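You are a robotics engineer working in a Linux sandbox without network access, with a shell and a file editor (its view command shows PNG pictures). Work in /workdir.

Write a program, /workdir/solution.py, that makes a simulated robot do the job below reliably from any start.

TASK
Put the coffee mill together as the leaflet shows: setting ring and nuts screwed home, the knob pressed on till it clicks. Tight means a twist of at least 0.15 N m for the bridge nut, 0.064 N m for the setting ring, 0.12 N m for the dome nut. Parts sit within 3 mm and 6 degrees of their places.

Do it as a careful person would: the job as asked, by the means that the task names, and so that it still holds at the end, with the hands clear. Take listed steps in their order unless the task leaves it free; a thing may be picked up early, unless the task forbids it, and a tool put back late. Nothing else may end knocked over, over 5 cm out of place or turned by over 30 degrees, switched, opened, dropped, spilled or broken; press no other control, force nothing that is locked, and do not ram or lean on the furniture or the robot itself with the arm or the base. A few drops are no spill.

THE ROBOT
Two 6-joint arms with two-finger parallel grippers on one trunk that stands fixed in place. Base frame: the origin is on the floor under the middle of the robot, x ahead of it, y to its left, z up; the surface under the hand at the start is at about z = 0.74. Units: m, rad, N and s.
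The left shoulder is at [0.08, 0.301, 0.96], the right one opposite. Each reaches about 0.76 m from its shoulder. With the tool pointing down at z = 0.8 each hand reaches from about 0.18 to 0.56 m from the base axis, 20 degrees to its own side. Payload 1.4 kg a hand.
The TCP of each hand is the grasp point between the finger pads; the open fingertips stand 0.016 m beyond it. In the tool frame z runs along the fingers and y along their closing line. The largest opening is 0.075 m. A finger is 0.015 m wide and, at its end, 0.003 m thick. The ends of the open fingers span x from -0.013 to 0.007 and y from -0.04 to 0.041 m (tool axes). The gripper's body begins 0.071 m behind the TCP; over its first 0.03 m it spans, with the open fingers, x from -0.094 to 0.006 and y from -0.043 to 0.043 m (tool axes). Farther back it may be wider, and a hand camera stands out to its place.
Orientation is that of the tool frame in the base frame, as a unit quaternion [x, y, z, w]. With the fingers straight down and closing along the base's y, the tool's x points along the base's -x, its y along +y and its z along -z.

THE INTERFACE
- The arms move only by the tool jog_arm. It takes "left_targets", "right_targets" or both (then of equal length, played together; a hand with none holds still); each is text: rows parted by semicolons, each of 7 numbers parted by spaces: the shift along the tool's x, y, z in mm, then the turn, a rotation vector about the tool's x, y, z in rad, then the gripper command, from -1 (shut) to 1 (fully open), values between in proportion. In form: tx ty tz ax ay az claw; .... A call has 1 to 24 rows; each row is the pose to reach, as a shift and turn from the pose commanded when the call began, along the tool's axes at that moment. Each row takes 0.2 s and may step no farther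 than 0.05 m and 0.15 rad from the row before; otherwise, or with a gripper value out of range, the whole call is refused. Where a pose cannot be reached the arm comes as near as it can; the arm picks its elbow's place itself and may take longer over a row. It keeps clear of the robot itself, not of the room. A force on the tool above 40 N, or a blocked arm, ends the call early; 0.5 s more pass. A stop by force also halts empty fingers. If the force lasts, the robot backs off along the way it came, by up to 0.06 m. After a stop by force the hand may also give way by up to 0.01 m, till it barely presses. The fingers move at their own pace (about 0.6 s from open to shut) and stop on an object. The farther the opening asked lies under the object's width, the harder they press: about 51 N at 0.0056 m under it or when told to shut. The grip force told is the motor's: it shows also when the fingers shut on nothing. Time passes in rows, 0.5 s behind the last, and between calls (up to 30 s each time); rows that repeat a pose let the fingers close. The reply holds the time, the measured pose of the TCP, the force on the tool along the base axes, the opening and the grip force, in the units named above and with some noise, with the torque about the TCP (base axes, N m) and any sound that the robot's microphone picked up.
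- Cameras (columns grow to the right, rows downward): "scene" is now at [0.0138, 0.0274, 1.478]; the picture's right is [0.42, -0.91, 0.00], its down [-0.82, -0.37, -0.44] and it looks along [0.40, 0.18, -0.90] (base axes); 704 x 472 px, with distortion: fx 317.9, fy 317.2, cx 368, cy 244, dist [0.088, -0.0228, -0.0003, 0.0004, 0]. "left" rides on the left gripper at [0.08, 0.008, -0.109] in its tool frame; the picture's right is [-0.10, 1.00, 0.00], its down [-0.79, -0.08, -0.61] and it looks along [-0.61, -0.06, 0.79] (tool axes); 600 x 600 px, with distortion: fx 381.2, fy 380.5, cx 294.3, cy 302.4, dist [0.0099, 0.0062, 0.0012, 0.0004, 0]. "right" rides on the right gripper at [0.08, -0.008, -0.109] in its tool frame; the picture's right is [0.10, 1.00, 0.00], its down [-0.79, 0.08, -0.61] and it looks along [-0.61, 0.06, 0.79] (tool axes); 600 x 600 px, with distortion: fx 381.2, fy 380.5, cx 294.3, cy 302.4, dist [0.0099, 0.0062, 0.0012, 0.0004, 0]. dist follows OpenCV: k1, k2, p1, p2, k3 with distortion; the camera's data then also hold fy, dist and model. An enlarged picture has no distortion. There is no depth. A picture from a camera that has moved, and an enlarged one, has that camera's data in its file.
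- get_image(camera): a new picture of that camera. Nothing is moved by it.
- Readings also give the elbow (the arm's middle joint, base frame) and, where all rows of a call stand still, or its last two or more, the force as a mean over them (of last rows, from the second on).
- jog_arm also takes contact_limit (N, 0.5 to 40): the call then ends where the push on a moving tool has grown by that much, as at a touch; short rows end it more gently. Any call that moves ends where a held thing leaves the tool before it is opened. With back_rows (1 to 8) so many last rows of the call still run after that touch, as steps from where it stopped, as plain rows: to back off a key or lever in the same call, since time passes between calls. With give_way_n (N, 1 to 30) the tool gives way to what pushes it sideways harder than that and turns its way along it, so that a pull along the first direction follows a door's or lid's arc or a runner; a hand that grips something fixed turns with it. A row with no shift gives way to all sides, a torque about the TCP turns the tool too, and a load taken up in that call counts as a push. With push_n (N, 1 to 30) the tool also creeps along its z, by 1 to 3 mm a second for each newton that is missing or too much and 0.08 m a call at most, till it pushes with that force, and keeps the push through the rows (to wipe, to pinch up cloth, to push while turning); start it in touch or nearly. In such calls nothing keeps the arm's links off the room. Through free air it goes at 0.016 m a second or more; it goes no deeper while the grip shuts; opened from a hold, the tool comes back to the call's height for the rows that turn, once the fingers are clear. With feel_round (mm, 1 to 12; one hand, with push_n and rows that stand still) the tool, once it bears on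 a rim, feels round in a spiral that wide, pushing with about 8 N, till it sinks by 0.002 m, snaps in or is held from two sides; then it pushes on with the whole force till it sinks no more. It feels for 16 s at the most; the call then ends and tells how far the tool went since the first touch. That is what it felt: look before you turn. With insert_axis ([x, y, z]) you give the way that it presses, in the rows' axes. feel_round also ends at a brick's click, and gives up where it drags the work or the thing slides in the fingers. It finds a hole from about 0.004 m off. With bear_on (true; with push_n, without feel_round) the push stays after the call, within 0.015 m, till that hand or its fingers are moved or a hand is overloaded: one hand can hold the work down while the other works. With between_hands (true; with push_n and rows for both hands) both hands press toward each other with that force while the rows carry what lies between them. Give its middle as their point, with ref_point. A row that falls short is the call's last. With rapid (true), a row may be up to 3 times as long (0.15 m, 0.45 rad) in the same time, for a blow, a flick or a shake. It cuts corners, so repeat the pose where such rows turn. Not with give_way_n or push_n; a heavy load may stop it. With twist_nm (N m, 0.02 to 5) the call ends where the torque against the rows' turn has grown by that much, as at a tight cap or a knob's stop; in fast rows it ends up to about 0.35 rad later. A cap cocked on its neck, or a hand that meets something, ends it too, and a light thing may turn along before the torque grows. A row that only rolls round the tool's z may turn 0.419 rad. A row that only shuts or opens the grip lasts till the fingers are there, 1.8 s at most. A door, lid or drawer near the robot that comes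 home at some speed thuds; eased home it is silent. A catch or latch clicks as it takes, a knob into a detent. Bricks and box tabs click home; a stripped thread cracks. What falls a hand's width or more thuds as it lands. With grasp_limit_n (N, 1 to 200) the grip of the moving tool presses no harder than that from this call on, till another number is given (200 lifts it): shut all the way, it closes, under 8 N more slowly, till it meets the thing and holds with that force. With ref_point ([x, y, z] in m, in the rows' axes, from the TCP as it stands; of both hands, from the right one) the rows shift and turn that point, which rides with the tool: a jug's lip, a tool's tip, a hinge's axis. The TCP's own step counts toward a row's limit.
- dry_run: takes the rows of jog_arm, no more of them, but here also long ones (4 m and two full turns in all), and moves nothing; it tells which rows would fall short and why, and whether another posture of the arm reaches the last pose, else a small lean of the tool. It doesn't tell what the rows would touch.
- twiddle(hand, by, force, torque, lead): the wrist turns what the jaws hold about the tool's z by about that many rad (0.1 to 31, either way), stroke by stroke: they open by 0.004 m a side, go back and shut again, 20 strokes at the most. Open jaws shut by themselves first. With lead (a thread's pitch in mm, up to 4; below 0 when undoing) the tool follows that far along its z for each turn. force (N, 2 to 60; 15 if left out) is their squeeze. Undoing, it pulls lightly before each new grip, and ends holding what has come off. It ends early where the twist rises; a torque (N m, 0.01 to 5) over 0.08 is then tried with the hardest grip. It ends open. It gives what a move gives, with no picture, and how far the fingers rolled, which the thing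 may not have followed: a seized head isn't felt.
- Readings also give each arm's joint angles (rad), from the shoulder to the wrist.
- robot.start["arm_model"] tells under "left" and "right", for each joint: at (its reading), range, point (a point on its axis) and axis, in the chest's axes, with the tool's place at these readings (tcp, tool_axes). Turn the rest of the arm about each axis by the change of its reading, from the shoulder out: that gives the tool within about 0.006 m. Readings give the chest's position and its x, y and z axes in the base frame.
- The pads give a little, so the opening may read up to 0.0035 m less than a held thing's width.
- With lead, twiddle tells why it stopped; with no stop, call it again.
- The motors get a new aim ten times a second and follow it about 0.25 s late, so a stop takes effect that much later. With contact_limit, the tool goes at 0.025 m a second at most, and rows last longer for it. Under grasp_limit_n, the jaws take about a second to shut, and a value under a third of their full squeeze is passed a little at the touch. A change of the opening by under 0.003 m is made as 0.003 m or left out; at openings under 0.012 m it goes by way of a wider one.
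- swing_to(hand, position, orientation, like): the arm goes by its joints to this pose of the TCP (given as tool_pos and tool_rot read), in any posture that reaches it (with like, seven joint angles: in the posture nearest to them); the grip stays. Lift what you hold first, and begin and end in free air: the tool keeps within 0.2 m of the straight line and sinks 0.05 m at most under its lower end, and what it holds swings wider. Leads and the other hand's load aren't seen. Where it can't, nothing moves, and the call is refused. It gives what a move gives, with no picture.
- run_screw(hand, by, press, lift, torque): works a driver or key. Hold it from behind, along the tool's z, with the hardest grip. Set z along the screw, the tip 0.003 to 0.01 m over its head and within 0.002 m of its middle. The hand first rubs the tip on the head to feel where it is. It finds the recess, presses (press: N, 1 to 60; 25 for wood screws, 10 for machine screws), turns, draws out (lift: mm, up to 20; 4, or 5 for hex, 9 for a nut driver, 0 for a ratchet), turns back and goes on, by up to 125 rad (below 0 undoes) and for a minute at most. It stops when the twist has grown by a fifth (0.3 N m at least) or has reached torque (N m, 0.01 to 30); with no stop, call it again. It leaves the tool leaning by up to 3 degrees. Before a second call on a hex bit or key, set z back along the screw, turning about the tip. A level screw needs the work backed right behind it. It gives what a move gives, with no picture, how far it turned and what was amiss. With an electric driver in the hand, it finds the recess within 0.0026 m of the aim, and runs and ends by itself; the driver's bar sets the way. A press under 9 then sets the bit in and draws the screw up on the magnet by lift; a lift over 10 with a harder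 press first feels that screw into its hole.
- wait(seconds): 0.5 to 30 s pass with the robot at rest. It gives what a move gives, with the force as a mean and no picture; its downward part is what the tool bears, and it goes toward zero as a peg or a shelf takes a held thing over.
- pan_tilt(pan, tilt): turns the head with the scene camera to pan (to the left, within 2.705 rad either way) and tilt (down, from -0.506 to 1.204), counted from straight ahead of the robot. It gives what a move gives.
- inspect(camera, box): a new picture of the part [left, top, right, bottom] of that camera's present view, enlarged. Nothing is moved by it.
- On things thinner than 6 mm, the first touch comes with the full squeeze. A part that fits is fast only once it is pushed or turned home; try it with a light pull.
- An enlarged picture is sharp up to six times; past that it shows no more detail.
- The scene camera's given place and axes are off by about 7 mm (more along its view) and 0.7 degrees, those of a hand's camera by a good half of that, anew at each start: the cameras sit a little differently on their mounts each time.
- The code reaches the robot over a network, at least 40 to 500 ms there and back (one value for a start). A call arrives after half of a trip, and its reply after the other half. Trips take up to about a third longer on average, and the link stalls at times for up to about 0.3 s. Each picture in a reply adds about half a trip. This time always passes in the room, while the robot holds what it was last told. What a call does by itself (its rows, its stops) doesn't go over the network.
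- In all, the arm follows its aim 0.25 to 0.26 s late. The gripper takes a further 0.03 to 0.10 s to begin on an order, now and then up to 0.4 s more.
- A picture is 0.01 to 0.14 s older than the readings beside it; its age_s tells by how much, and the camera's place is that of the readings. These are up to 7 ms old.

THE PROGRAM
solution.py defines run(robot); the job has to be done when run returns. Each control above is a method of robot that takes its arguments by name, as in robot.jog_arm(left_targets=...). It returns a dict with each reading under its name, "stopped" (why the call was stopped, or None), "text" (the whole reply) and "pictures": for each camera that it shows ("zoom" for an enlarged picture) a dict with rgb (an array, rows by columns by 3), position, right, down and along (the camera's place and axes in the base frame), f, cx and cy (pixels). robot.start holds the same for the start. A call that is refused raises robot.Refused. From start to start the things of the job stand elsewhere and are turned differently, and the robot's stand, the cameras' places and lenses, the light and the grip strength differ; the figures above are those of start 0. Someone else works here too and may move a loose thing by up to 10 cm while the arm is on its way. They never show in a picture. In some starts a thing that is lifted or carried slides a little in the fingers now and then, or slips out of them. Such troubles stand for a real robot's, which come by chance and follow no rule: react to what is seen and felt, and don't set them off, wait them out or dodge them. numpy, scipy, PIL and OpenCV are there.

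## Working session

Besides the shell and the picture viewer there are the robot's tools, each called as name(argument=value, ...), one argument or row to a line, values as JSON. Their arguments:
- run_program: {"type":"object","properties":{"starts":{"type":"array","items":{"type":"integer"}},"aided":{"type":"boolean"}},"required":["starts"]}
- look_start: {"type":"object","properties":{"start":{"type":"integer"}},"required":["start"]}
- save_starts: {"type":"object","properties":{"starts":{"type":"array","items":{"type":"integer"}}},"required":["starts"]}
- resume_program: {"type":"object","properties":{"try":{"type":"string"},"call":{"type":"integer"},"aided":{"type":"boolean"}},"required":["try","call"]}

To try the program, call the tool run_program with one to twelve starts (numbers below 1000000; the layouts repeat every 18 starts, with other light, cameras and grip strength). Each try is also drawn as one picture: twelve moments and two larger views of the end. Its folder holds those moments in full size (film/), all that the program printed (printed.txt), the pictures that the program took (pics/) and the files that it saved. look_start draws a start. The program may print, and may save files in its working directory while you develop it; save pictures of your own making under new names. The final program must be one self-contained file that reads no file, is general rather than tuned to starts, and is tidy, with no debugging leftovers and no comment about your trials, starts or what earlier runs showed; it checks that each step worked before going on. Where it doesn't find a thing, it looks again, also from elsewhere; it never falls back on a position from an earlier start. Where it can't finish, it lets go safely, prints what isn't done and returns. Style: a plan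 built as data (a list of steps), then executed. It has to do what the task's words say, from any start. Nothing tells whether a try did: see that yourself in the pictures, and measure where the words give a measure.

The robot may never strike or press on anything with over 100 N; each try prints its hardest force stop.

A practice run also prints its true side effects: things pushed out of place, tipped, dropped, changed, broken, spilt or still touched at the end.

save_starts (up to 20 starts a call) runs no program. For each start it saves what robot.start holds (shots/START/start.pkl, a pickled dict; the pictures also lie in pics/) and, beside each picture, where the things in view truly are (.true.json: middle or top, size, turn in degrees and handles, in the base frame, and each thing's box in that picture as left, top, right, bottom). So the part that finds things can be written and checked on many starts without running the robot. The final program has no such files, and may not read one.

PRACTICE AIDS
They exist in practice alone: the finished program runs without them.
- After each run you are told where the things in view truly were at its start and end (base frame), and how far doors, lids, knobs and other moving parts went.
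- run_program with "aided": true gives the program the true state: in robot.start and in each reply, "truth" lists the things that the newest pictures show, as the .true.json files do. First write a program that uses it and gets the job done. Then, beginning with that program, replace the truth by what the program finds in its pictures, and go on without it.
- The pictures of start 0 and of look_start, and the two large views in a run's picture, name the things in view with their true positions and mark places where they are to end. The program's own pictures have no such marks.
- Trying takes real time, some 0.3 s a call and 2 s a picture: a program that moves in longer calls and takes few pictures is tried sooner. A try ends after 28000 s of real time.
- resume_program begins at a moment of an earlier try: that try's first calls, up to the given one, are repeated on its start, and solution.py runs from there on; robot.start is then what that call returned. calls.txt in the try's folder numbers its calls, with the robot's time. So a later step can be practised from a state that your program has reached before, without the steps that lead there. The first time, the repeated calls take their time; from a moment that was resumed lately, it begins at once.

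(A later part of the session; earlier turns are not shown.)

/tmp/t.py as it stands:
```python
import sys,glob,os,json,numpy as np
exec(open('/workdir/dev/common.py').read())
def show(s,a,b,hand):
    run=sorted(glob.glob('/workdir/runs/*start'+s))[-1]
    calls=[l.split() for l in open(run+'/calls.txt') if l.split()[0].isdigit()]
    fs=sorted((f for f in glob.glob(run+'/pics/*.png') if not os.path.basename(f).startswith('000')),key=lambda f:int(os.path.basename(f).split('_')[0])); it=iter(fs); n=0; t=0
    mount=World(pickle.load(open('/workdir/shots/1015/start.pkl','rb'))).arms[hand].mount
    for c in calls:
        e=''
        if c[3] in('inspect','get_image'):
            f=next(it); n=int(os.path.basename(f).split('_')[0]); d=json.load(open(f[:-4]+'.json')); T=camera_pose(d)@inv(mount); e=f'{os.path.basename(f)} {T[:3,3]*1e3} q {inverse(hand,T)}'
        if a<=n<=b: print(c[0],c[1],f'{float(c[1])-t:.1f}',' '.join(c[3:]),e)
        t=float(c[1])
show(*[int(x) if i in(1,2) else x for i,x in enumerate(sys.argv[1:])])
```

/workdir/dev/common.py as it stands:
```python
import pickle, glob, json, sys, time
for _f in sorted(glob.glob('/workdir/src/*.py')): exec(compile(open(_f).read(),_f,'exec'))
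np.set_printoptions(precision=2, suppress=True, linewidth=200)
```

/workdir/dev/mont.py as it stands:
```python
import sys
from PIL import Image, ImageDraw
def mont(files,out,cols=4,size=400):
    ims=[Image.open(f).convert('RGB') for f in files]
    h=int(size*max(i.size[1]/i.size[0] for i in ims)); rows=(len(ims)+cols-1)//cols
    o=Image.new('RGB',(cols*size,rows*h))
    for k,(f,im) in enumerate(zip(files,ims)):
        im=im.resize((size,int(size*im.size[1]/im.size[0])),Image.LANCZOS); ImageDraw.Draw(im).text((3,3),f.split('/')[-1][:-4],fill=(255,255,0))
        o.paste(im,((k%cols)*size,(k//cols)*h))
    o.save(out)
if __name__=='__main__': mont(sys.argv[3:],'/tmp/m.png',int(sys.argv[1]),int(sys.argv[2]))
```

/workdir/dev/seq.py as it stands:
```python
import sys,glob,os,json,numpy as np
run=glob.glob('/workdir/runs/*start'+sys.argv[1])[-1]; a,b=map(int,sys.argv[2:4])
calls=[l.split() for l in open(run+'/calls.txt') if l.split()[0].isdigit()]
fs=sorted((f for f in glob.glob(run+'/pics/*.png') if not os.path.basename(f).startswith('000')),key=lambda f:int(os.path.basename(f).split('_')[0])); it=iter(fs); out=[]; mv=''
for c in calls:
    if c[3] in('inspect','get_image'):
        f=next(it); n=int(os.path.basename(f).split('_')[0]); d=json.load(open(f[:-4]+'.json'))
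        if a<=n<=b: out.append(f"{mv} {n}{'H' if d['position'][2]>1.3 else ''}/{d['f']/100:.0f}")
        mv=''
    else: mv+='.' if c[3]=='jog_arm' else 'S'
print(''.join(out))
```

run_program(
  starts=[1028,1029,1033,1022],
  aided=true,
)

```text
start 1028: the program ran to its end; ended at 1624 s after 929 calls; force stops 0; side effects: none; picture: runs/048_start1028/film.png
truly, at the start (base frame, m): mill case middle [0.319, 0.157, 0.804], turned 70.0 degrees; grounds drawer middle [0.496, 0.599, 0.771], turned 2.0 degrees; burr spindle middle [0.482, 0.5, 0.802], turned -20.0 degrees; mill funnel middle [0.523, 0.29, 0.763], turned 126.0 degrees; bearing bridge middle [0.349, 0.381, 0.763], turned -86.0 degrees; spindle bush middle [0.525, -0.003, 0.757], turned -163.0 degrees; thrust washer middle [0.505, -0.086, 0.76], turned -89.0 degrees; lock washer middle [0.416, -0.01, 0.76], turned -89.0 degrees; mill crank middle [0.418, -0.127, 0.772], turned -89.0 degrees; bridge nut middle [0.284, 0.29, 0.75], turned 114.0 degrees; bridge nut middle [0.257, 0.375, 0.75], turned -173.0 degrees; setting ring middle [0.467, -0.144, 0.754], turned 96.0 degrees; dome nut middle [0.422, 0.047, 0.748], turned -130.0 degrees; crank knob middle [0.344, -0.167, 0.763], turned 32.0 degrees; burr parts board middle [0.411, 0.448, 0.749], turned -86.0 degrees; crank parts board middle [0.414, -0.102, 0.752], turned -89.0 degrees
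truly, at the end (base frame, m): mill case middle [0.337, 0.152, 0.804], turned 91.0 degrees; grounds drawer middle [0.36, 0.153, 0.772], turned 91.0 degrees; ring burr middle [0.336, 0.153, 0.811], turned 105.0 degrees; burr spindle middle [0.337, 0.152, 0.845], turned -93.0 degrees; mill funnel middle [0.337, 0.153, 0.83], turned 144.0 degrees; bearing bridge middle [0.337, 0.152, 0.852], turned -89.0 degrees; lock washer middle [0.416, -0.01, 0.76], turned -89.0 degrees; mill crank middle [0.418, -0.127, 0.772], turned -89.0 degrees; bridge nut middle [0.338, 0.101, 0.862], turned -99.0 degrees; bridge nut middle [0.336, 0.203, 0.862], turned 76.0 degrees; setting ring middle [0.337, 0.152, 0.872], turned 144.0 degrees; dome nut middle [0.422, 0.047, 0.748], turned -130.0 degrees; crank knob middle [0.348, -0.173, 0.762], turned -30.0 degrees
The bridge nut 1 is tight, with 0.29 N m.
The bridge nut 2 is tight, with 0.34 N m.
The setting ring is tight, with 0.26 N m.
largest leads after travel [0.009 0.024 0.021 0.015 0.013 0.013]
Stopped, as practice cut short. Not done: lock washer, crank, dome nut, knob, drawer

start 1029: the program ran to its end; ended at 1654 s after 985 calls; force stops 0; side effects: none; picture: runs/048_start1029/film.png
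truly, at the start (base frame, m): mill case middle [0.362, 0.096, 0.804], turned -84.0 degrees; grounds drawer middle [0.43, 0.395, 0.772], turned -94.0 degrees; ring burr middle [0.446, 0.297, 0.759], turned -78.0 degrees; burr spindle middle [0.377, 0.269, 0.802], turned -108.0 degrees; mill funnel middle [0.278, 0.413, 0.768], turned -94.0 degrees; bearing bridge middle [0.286, 0.274, 0.763], turned -94.0 degrees; spindle bush middle [0.494, -0.133, 0.757], turned 25.0 degrees; thrust washer middle [0.447, -0.186, 0.76], turned -90.0 degrees; lock washer middle [0.359, -0.108, 0.76], turned -90.0 degrees; mill crank middle [0.359, -0.226, 0.772], turned -90.0 degrees; bridge nut middle [0.212, 0.175, 0.745], turned -21.0 degrees; setting ring middle [0.553, -0.252, 0.744], turned 69.0 degrees; dome nut middle [0.222, -0.197, 0.758], turned 149.0 degrees; crank knob middle [0.267, -0.24, 0.767], turned -90.0 degrees; crank parts board middle [0.355, -0.2, 0.752], turned -90.0 degrees; burr parts board middle [0.357, 0.332, 0.749], turned -94.0 degrees
truly, at the end (base frame, m): mill case middle [0.343, 0.09, 0.804], turned 119.0 degrees; grounds drawer middle [0.364, 0.102, 0.772], turned 118.0 degrees; ring burr middle [0.343, 0.09, 0.811], turned 140.0 degrees; burr spindle middle [0.343, 0.09, 0.845], turned 167.0 degrees; mill funnel middle [0.343, 0.091, 0.83], turned -12.0 degrees; bearing bridge middle [0.343, 0.09, 0.852], turned -62.0 degrees; lock washer middle [0.359, -0.108, 0.76], turned -90.0 degrees; mill crank middle [0.359, -0.226, 0.772], turned -90.0 degrees; bridge nut middle [0.368, 0.045, 0.862], turned 19.0 degrees; bridge nut middle [0.318, 0.134, 0.862], turned -4.0 degrees; setting ring middle [0.343, 0.09, 0.872], turned -102.0 degrees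; dome nut middle [0.222, -0.197, 0.758], turned 149.0 degrees; crank knob middle [0.267, -0.24, 0.767], turned -90.0 degrees
The bridge nut 1 is tight, with 0.28 N m.
The bridge nut 2 is tight, with 0.32 N m.
The setting ring is tight, with 0.23 N m.
largest leads after travel [0.011 0.024 0.021 0.013 0.012 0.014]
Stopped, as practice cut short. Not done: lock washer, crank, dome nut, knob, drawer

start 1033: the program ran to its end; ended at 1630 s after 937 calls; force stops 0; side effects: none; picture: runs/048_start1033/film.png
truly, at the start (base frame, m): mill case middle [0.39, 0.01, 0.804], turned -103.0 degrees; grounds drawer middle [0.443, 0.42, 0.772], turned 54.0 degrees; ring burr middle [0.536, 0.238, 0.759], turned 145.0 degrees; burr spindle middle [0.396, 0.241, 0.802], turned -97.0 degrees; mill funnel middle [0.271, 0.39, 0.768], turned -22.0 degrees; bearing bridge middle [0.348, 0.202, 0.763], turned -79.0 degrees; thrust washer middle [0.497, -0.236, 0.76], turned -90.0 degrees; lock washer middle [0.409, -0.158, 0.76], turned -90.0 degrees; mill crank middle [0.409, -0.276, 0.772], turned -90.0 degrees; bridge nut middle [0.279, 0.147, 0.755], turned 92.0 degrees; bridge nut middle [0.536, 0.151, 0.75], turned -85.0 degrees; setting ring middle [0.461, -0.317, 0.754], turned -117.0 degrees; dome nut middle [0.265, -0.2, 0.758], turned -76.0 degrees; crank knob middle [0.318, -0.202, 0.762], turned 47.0 degrees; burr parts board middle [0.402, 0.275, 0.749], turned -79.0 degrees; crank parts board middle [0.405, -0.25, 0.752], turned -90.0 degrees
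truly, at the end (base frame, m): mill case middle [0.329, 0.036, 0.804], turned 106.0 degrees; grounds drawer middle [0.351, 0.042, 0.772], turned 105.0 degrees; ring burr middle [0.328, 0.036, 0.811], turned 49.0 degrees; burr spindle middle [0.329, 0.036, 0.845], turned 86.0 degrees; mill funnel middle [0.328, 0.037, 0.83], turned 0.0 degrees; bearing bridge middle [0.329, 0.036, 0.852], turned -74.0 degrees; lock washer middle [0.409, -0.158, 0.76], turned -90.0 degrees; mill crank middle [0.409, -0.276, 0.772], turned -90.0 degrees; bridge nut middle [0.343, -0.013, 0.862], turned 70.0 degrees; bridge nut middle [0.315, 0.085, 0.862], turned -164.0 degrees; setting ring middle [0.329, 0.036, 0.872], turned 115.0 degrees; dome nut middle [0.265, -0.2, 0.758], turned -76.0 degrees; crank knob middle [0.318, -0.202, 0.762], turned 47.0 degrees
The bridge nut 1 is tight, with 0.31 N m.
The bridge nut 2 is tight, with 0.31 N m.
The setting ring is tight, with 0.24 N m.
largest leads after travel [0.009 0.021 0.02  0.015 0.013 0.013]
Stopped, as practice cut short. Not done: lock washer, crank, dome nut, knob, drawer

start 1022: the program ran to its end; ended at 395 s after 300 calls; force stops 0; side effects: none; picture: runs/048_start1022/film.png
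truly, at the start (base frame, m): mill case middle [0.307, 0.142, 0.804], turned -108.0 degrees; grounds drawer middle [0.404, 0.56, 0.77], turned 150.0 degrees; ring burr middle [0.45, 0.431, 0.759], turned -123.0 degrees; burr spindle middle [0.344, 0.369, 0.802], turned -119.0 degrees; mill funnel middle [0.271, 0.476, 0.768], turned -90.0 degrees; bearing bridge middle [0.289, 0.338, 0.763], turned -90.0 degrees; spindle bush middle [0.475, -0.077, 0.757], turned -105.0 degrees; thrust washer middle [0.454, -0.152, 0.76], turned -105.0 degrees; lock washer middle [0.39, -0.053, 0.76], turned -105.0 degrees; mill crank middle [0.359, -0.167, 0.772], turned -105.0 degrees; bridge nut middle [0.228, 0.398, 0.755], turned -27.0 degrees; setting ring middle [0.413, -0.2, 0.754], turned 131.0 degrees; dome nut middle [0.264, -0.094, 0.758], turned 11.0 degrees; crank knob middle [0.319, -0.106, 0.762], turned 146.0 degrees; crank parts board middle [0.362, -0.141, 0.752], turned -105.0 degrees; burr parts board middle [0.355, 0.4, 0.749], turned -90.0 degrees
truly, at the end (base frame, m): mill case middle [0.35, 0.143, 0.804], turned 121.0 degrees; grounds drawer middle [0.369, 0.154, 0.772], turned 121.0 degrees; ring burr middle [0.349, 0.143, 0.811], turned -110.0 degrees; burr spindle middle [0.344, 0.369, 0.802], turned -119.0 degrees; mill funnel middle [0.271, 0.476, 0.768], turned -90.0 degrees; bearing bridge middle [0.289, 0.338, 0.763], turned -90.0 degrees; spindle bush middle [0.475, -0.077, 0.757], turned -105.0 degrees; thrust washer middle [0.454, -0.152, 0.76], turned -105.0 degrees; lock washer middle [0.39, -0.053, 0.76], turned -105.0 degrees; mill crank middle [0.359, -0.167, 0.772], turned -105.0 degrees; bridge nut middle [0.228, 0.398, 0.755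], turned -27.0 degrees; setting ring middle [0.413, -0.2, 0.754], turned 131.0 degrees; dome nut middle [0.264, -0.094, 0.758], turned 11.0 degrees; crank knob middle [0.319, -0.106, 0.762], turned 146.0 degrees; burr parts board middle [0.355, 0.4, 0.749], turned -90.0 degrees
EVENT 326.8 left load ring burr whole False stopped stopped in row 9 (left hand): the held thing left the tool; the commanded pose is now the measured one
 from [ 0.413  0.796  1.466  0.896 -0.014 -0.985] 
 path [[ 0.429  0.415  1.079  1.475 -0.014 -0.969]
 [-0.607  0.082  1.495  1.475  0.015  0.717]
 [-0.587  0.425  1.829  0.863  0.016  0.736]] 
 at [ 0.427  0.466  1.109  1.409 -0.014 -0.971] lead [ 0. -0. -0.  0.  0.  0.] after relax [ 0.427  0.467  1.109  1.409 -0.014 -0.968]
  {'left_force': [1.4, 1.0, 1.8]}
Trying again, as the ring burr has slipped out of the fingers.
largest leads after travel [0.009 0.023 0.017 0.018 0.023 0.017]
Stopped, as practice cut short. Not done: spindle, funnel, bridge, bush, bridge nut 1, bridge nut 2, thrust washer, setting ring, lock washer, crank, dome nut, knob, drawer
```

```bash
cd /workdir && cp solution.py dev/solution_045_logging.py && cp dev/solution_045.py solution.py && cmp solution.py runs/047_start1035/solution.py && echo "solution.py is the version tested in run 047" && grep -c "temporary logging" solution.py; sed -n 135,215p src/87_screw.py
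```

```text
solution.py is the version tested in run 047
0
STEADY = {'setting ring': ((0, 0, 1.5), 35.0, 4.5, (-89, -86, -83, -80)),
          'crank': ((82, 0, 21), 11.0, 10, (-89, -83, -77, -68, -55, 50, 58, 66))}


class Screwing(Turning):
    """Runs a threaded part down in strokes, with a grip that slips at the seat, and then tightens it.

    The setting ring is held still instead, and the spindle is turned backward into it."""

    def __init__(self, mill, step):
        body = mill.world[step.name]
        self.backward = step.held == step.name
        self.sense = -1 if self.backward else 1

        def tips():
            above = np.clip(mill.offset(step)[1], 0, step.thread + 1)
            return step.seat + (max(above + 11.5, 14) if self.backward else max(above + 1, 4.5 if step.held else 3.4))

        super().__init__(mill, step, body, SQUARE if self.backward else 2 * body.shape.high[0], tips)
        self.squeeze = 200 if self.backward else 0.3 / self.width

    def widest(self, free):
        return super().widest(free)[::self.sense]

    def side_hold(self):
        """The other hand's grip, and its pose against the point it holds, that leave the longest stroke free."""
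        helper, body = self.helper, self.world[self.step.held]
        point, width, depth, pitches = STEADY[body.kind]
        place = pose(None, apply(body.T, np.array(point) * MM) - UP * (self.step.thread - 1) * MM * self.backward)
        grips = [Grip(body, pose(), width, depth, pitch, 0) for pitch in np.radians(pitches)]
        for grip in grips:
            grip.cost, grip.back = 0.0, 0.003
        holds = Holds(self.world, helper, Station(spun(place, 36), UP * 0.04), grips, self.world.obstacles(helper, arms=False))
        if body.kind == 'crank':
            holds.costs[np.abs(holds.tools[..., :3, 1] @ body.T[:3, 1]) < 0.62] = np.inf
        strokes, fingers = {}, fingers_shape(width * MM).cloud()
        while (at := holds.best()) not in strokes:
            if at is None:
                raise Trouble(f'the {body.name} cannot be held from the side')
            hand = np.vstack([apply(holds.tools[at], fingers), helper.skin(helper.solve(holds.tools[at]), width * MM)])
            strokes[at] = self.widest(self.clear_of(hand))
            holds.costs[at] += 6 / (np.ptp(strokes[at]) + 0.3) - 1.3 if np.ptp(strokes[at]) > 0.55 else np.inf
        self.first, self.last = strokes[at]
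        return grips[at[1]], inv(place) @ holds.tools[at]

    def steady(self):
        """Hold a part from the side with the other hand."""
        helper, body = self.helper, self.world[self.step.held]
        point = STEADY[body.kind][0]
        grip, spin = self.side_hold()

        def tool(above):
            return pose(None, apply(body.T, np.array(point) * MM) + UP * above) @ spin

        self.rig.park(self.arm)
        self.rig.travel(helper, helper.solve(tool(0.04)), grip.opening)
        self.engaged.append((helper, grip.opening))
        if body.kind == 'crank':
            body.unsettle(0, 0.04, np.zeros(3))
            self.mill.sight_crank(helper)
        for above in (0.036, 0.018, 0.0):
            self.rig.glide(helper, tool(above), pace=0.4)
            self.eyes.look(helper)
            self.rig.settle(helper, tool(above), tolerances=(2 * MM, 2 * MM, 1.5 * MM, 0.04, 0.04, 0.04))
        self.rig.grip(helper, 0.0, 14)
        if helper.opening < grip.width - 0.008:
            raise Lost(body, 'is not between the fingers')
        if body.kind == 'crank':
            self.rig.grip(helper, helper.opening + 0.007, relaxed=True)
            body.unsettle(0, (0, 0, 0.03), np.zeros(3))

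    def twist(self):
        """The torque that the tool puts on the part (N m), less the wrist's own friction."""
        return self.sense * self.rig.reply[self.arm.hand + '_ft_torque'][2] - STICKING[5] * STIFFNESS[5]

    def tighten(self):
        """Turn on in small steps with the hardest grip, bearing down. Tells whether the torque was reached.

        Fingers that stand askew on the spindle's square go on to its next flats, unless it wedges them open."""
        rig, arm, twists = self.rig, self.arm, [0.0, 0.0]
        self.regrip(self.first, 200)
```

```bash
cd /workdir && ls runs/047_start1033/film runs/047_start1029/film runs/047_start1028/film | tr '\n' ' '; echo; python3 /tmp/t.py 1028 183 200 left; echo; python3 /tmp/t.py 1028 487 495 left; python3 dev/seq.py 1028 550 700; python3 dev/mont.py 4 380 runs/047_start1029/pics/{401_left,402_zoom,409_left,412_zoom}.png runs/047_start1033/pics/{984_zoom,999_right}.png runs/044_start1022/pics/{1092_left,1103_right}.png
```

```text
runs/047_start1028/film: 00_0s.png 01_51s.png 02_129s.png 03_208s.png 04_331s.png 05_510s.png 06_785s.png 07_975s.png 08_1203s.png 09_1481s.png 10_2024s.png 11_2327s.png  runs/047_start1029/film: 00_0s.png 01_52s.png 02_136s.png 03_221s.png 04_355s.png 05_550s.png 06_842s.png 07_1031s.png 08_1269s.png 09_1560s.png 10_2027s.png 11_2442s.png  runs/047_start1033/film: 00_0s.png 01_76s.png 02_131s.png 03_264s.png 04_505s.png 05_692s.png 06_952s.png 07_1174s.png 08_1527s.png 09_2079s.png 10_2309s.png 11_2566s.png 
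156 251.8 0.2 inspect 184_zoom.png [563.61 432.87 794.35] q [ 0.23  0.92  1.26  0.56 -0.07  0.02]
157 253.1 1.3 jog_arm 
158 255.1 2.0 jog_arm 
159 255.6 0.5 inspect 187_zoom.png [573.27 437.46 772.27] q [ 0.24  0.99  1.2   0.54 -0.07  0.03]
160 256.8 1.2 jog_arm 
161 257.8 1.0 jog_arm 
162 259.4 1.6 jog_arm 
163 261.3 1.9 jog_arm 
164 261.6 0.3 inspect 193_zoom.png [573.07 439.16 791.56] q [ 0.25  0.97  1.17  0.6  -0.05  0.03]
165 263.1 1.5 swing_to 
166 268.9 5.8 jog_arm 
167 269.3 0.4 inspect 196_zoom.png [490.32 177.23 792.76] q [-0.17  0.56  2.04 -0.08  0.41  0.5 ]
168 271.7 2.4 jog_arm 
169 273.5 1.8 jog_arm 
170 274.5 1.0 jog_arm 
171 276.9 2.4 jog_arm 

443 698.6 0.3 inspect 489_zoom.png [481.35 126.56 778.25] q [-0.29  0.89  1.36  0.9   0.01 -1.58]
444 699.9 1.3 swing_to 
445 706.6 6.7 jog_arm 
446 711.0 4.4 jog_arm 
447 711.3 0.3 inspect 493_zoom.png [335.69 200.71 895.85] q [-0.48  0.16  1.98  1.    0.03  1.38]
448 713.5 2.2 jog_arm 
..... 556/8...... 563/8...... 570/8...... 578/8............ 591/8...... 598/8........... 610/4 611/11S. 615/4 616/11. 618/11. 620/11... 624/11........ 633/11S... 639/4. 641/8.. 644/8.. 647/11S... 652/4. 654/8..... 660/8...... 668/8....... 676/8...... 683/8............ 697/8
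```

View /tmp/m.png

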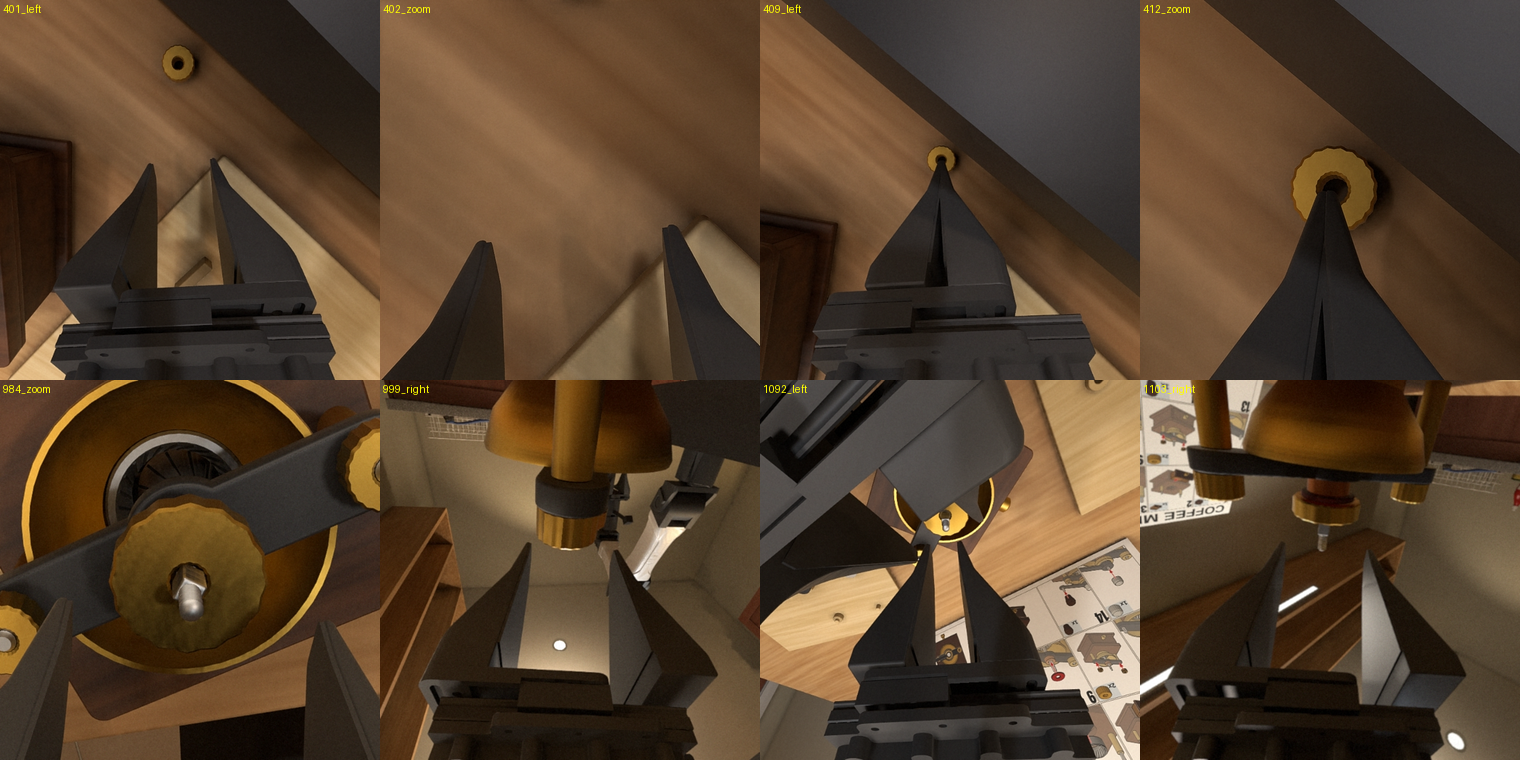

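```bash
cd /workdir && cmp solution.py runs/047_start1024/solution.py && echo "identical to the tested file" && python3 -c "
import solution; print(callable(solution.run), len(solution.PLAN), 'steps')" && sed -n 1,28p solution.py && echo --- && grep -n "print(" solution.py; echo --- ; grep -n -i -E "\bopen\(|pickle|truth|imwrite|\.save\(|debug|TODO|temporary|earlier run|start [0-9]+" solution.py || echo "no file access or leftovers"
```

```text
identical to the tested file
True 19 steps
import collections
import contextlib
import copy
import dataclasses
import functools
import itertools
import types

import cv2
import numpy as np
from scipy.spatial import ConvexHull, cKDTree
from scipy.spatial.transform import Rotation


# ---------------------------------------------------------------- rigid motions

MM = 0.001
UP = np.array([0.0, 0.0, 1.0])
ALL_ROUND = np.arange(24) * np.pi / 12


def first(item):
    return item[0]


def unit(v):
    v = np.asarray(v, float)
    return v / (np.linalg.norm(v, axis=-1, keepdims=True) + 1e-12)
---
2992:                print(f'The {self.step.name} is tight, with {max(twists[-2:]):.2f} N m.')
3068:            print(f'Trying again, as {trouble}.')
3101:        print('The mill is put together.')
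3103:        print(f'Stopped, as {trouble}. Not done:', ', '.join(dict.fromkeys(step.name for step in left)))
---
no file access or leftovers
```

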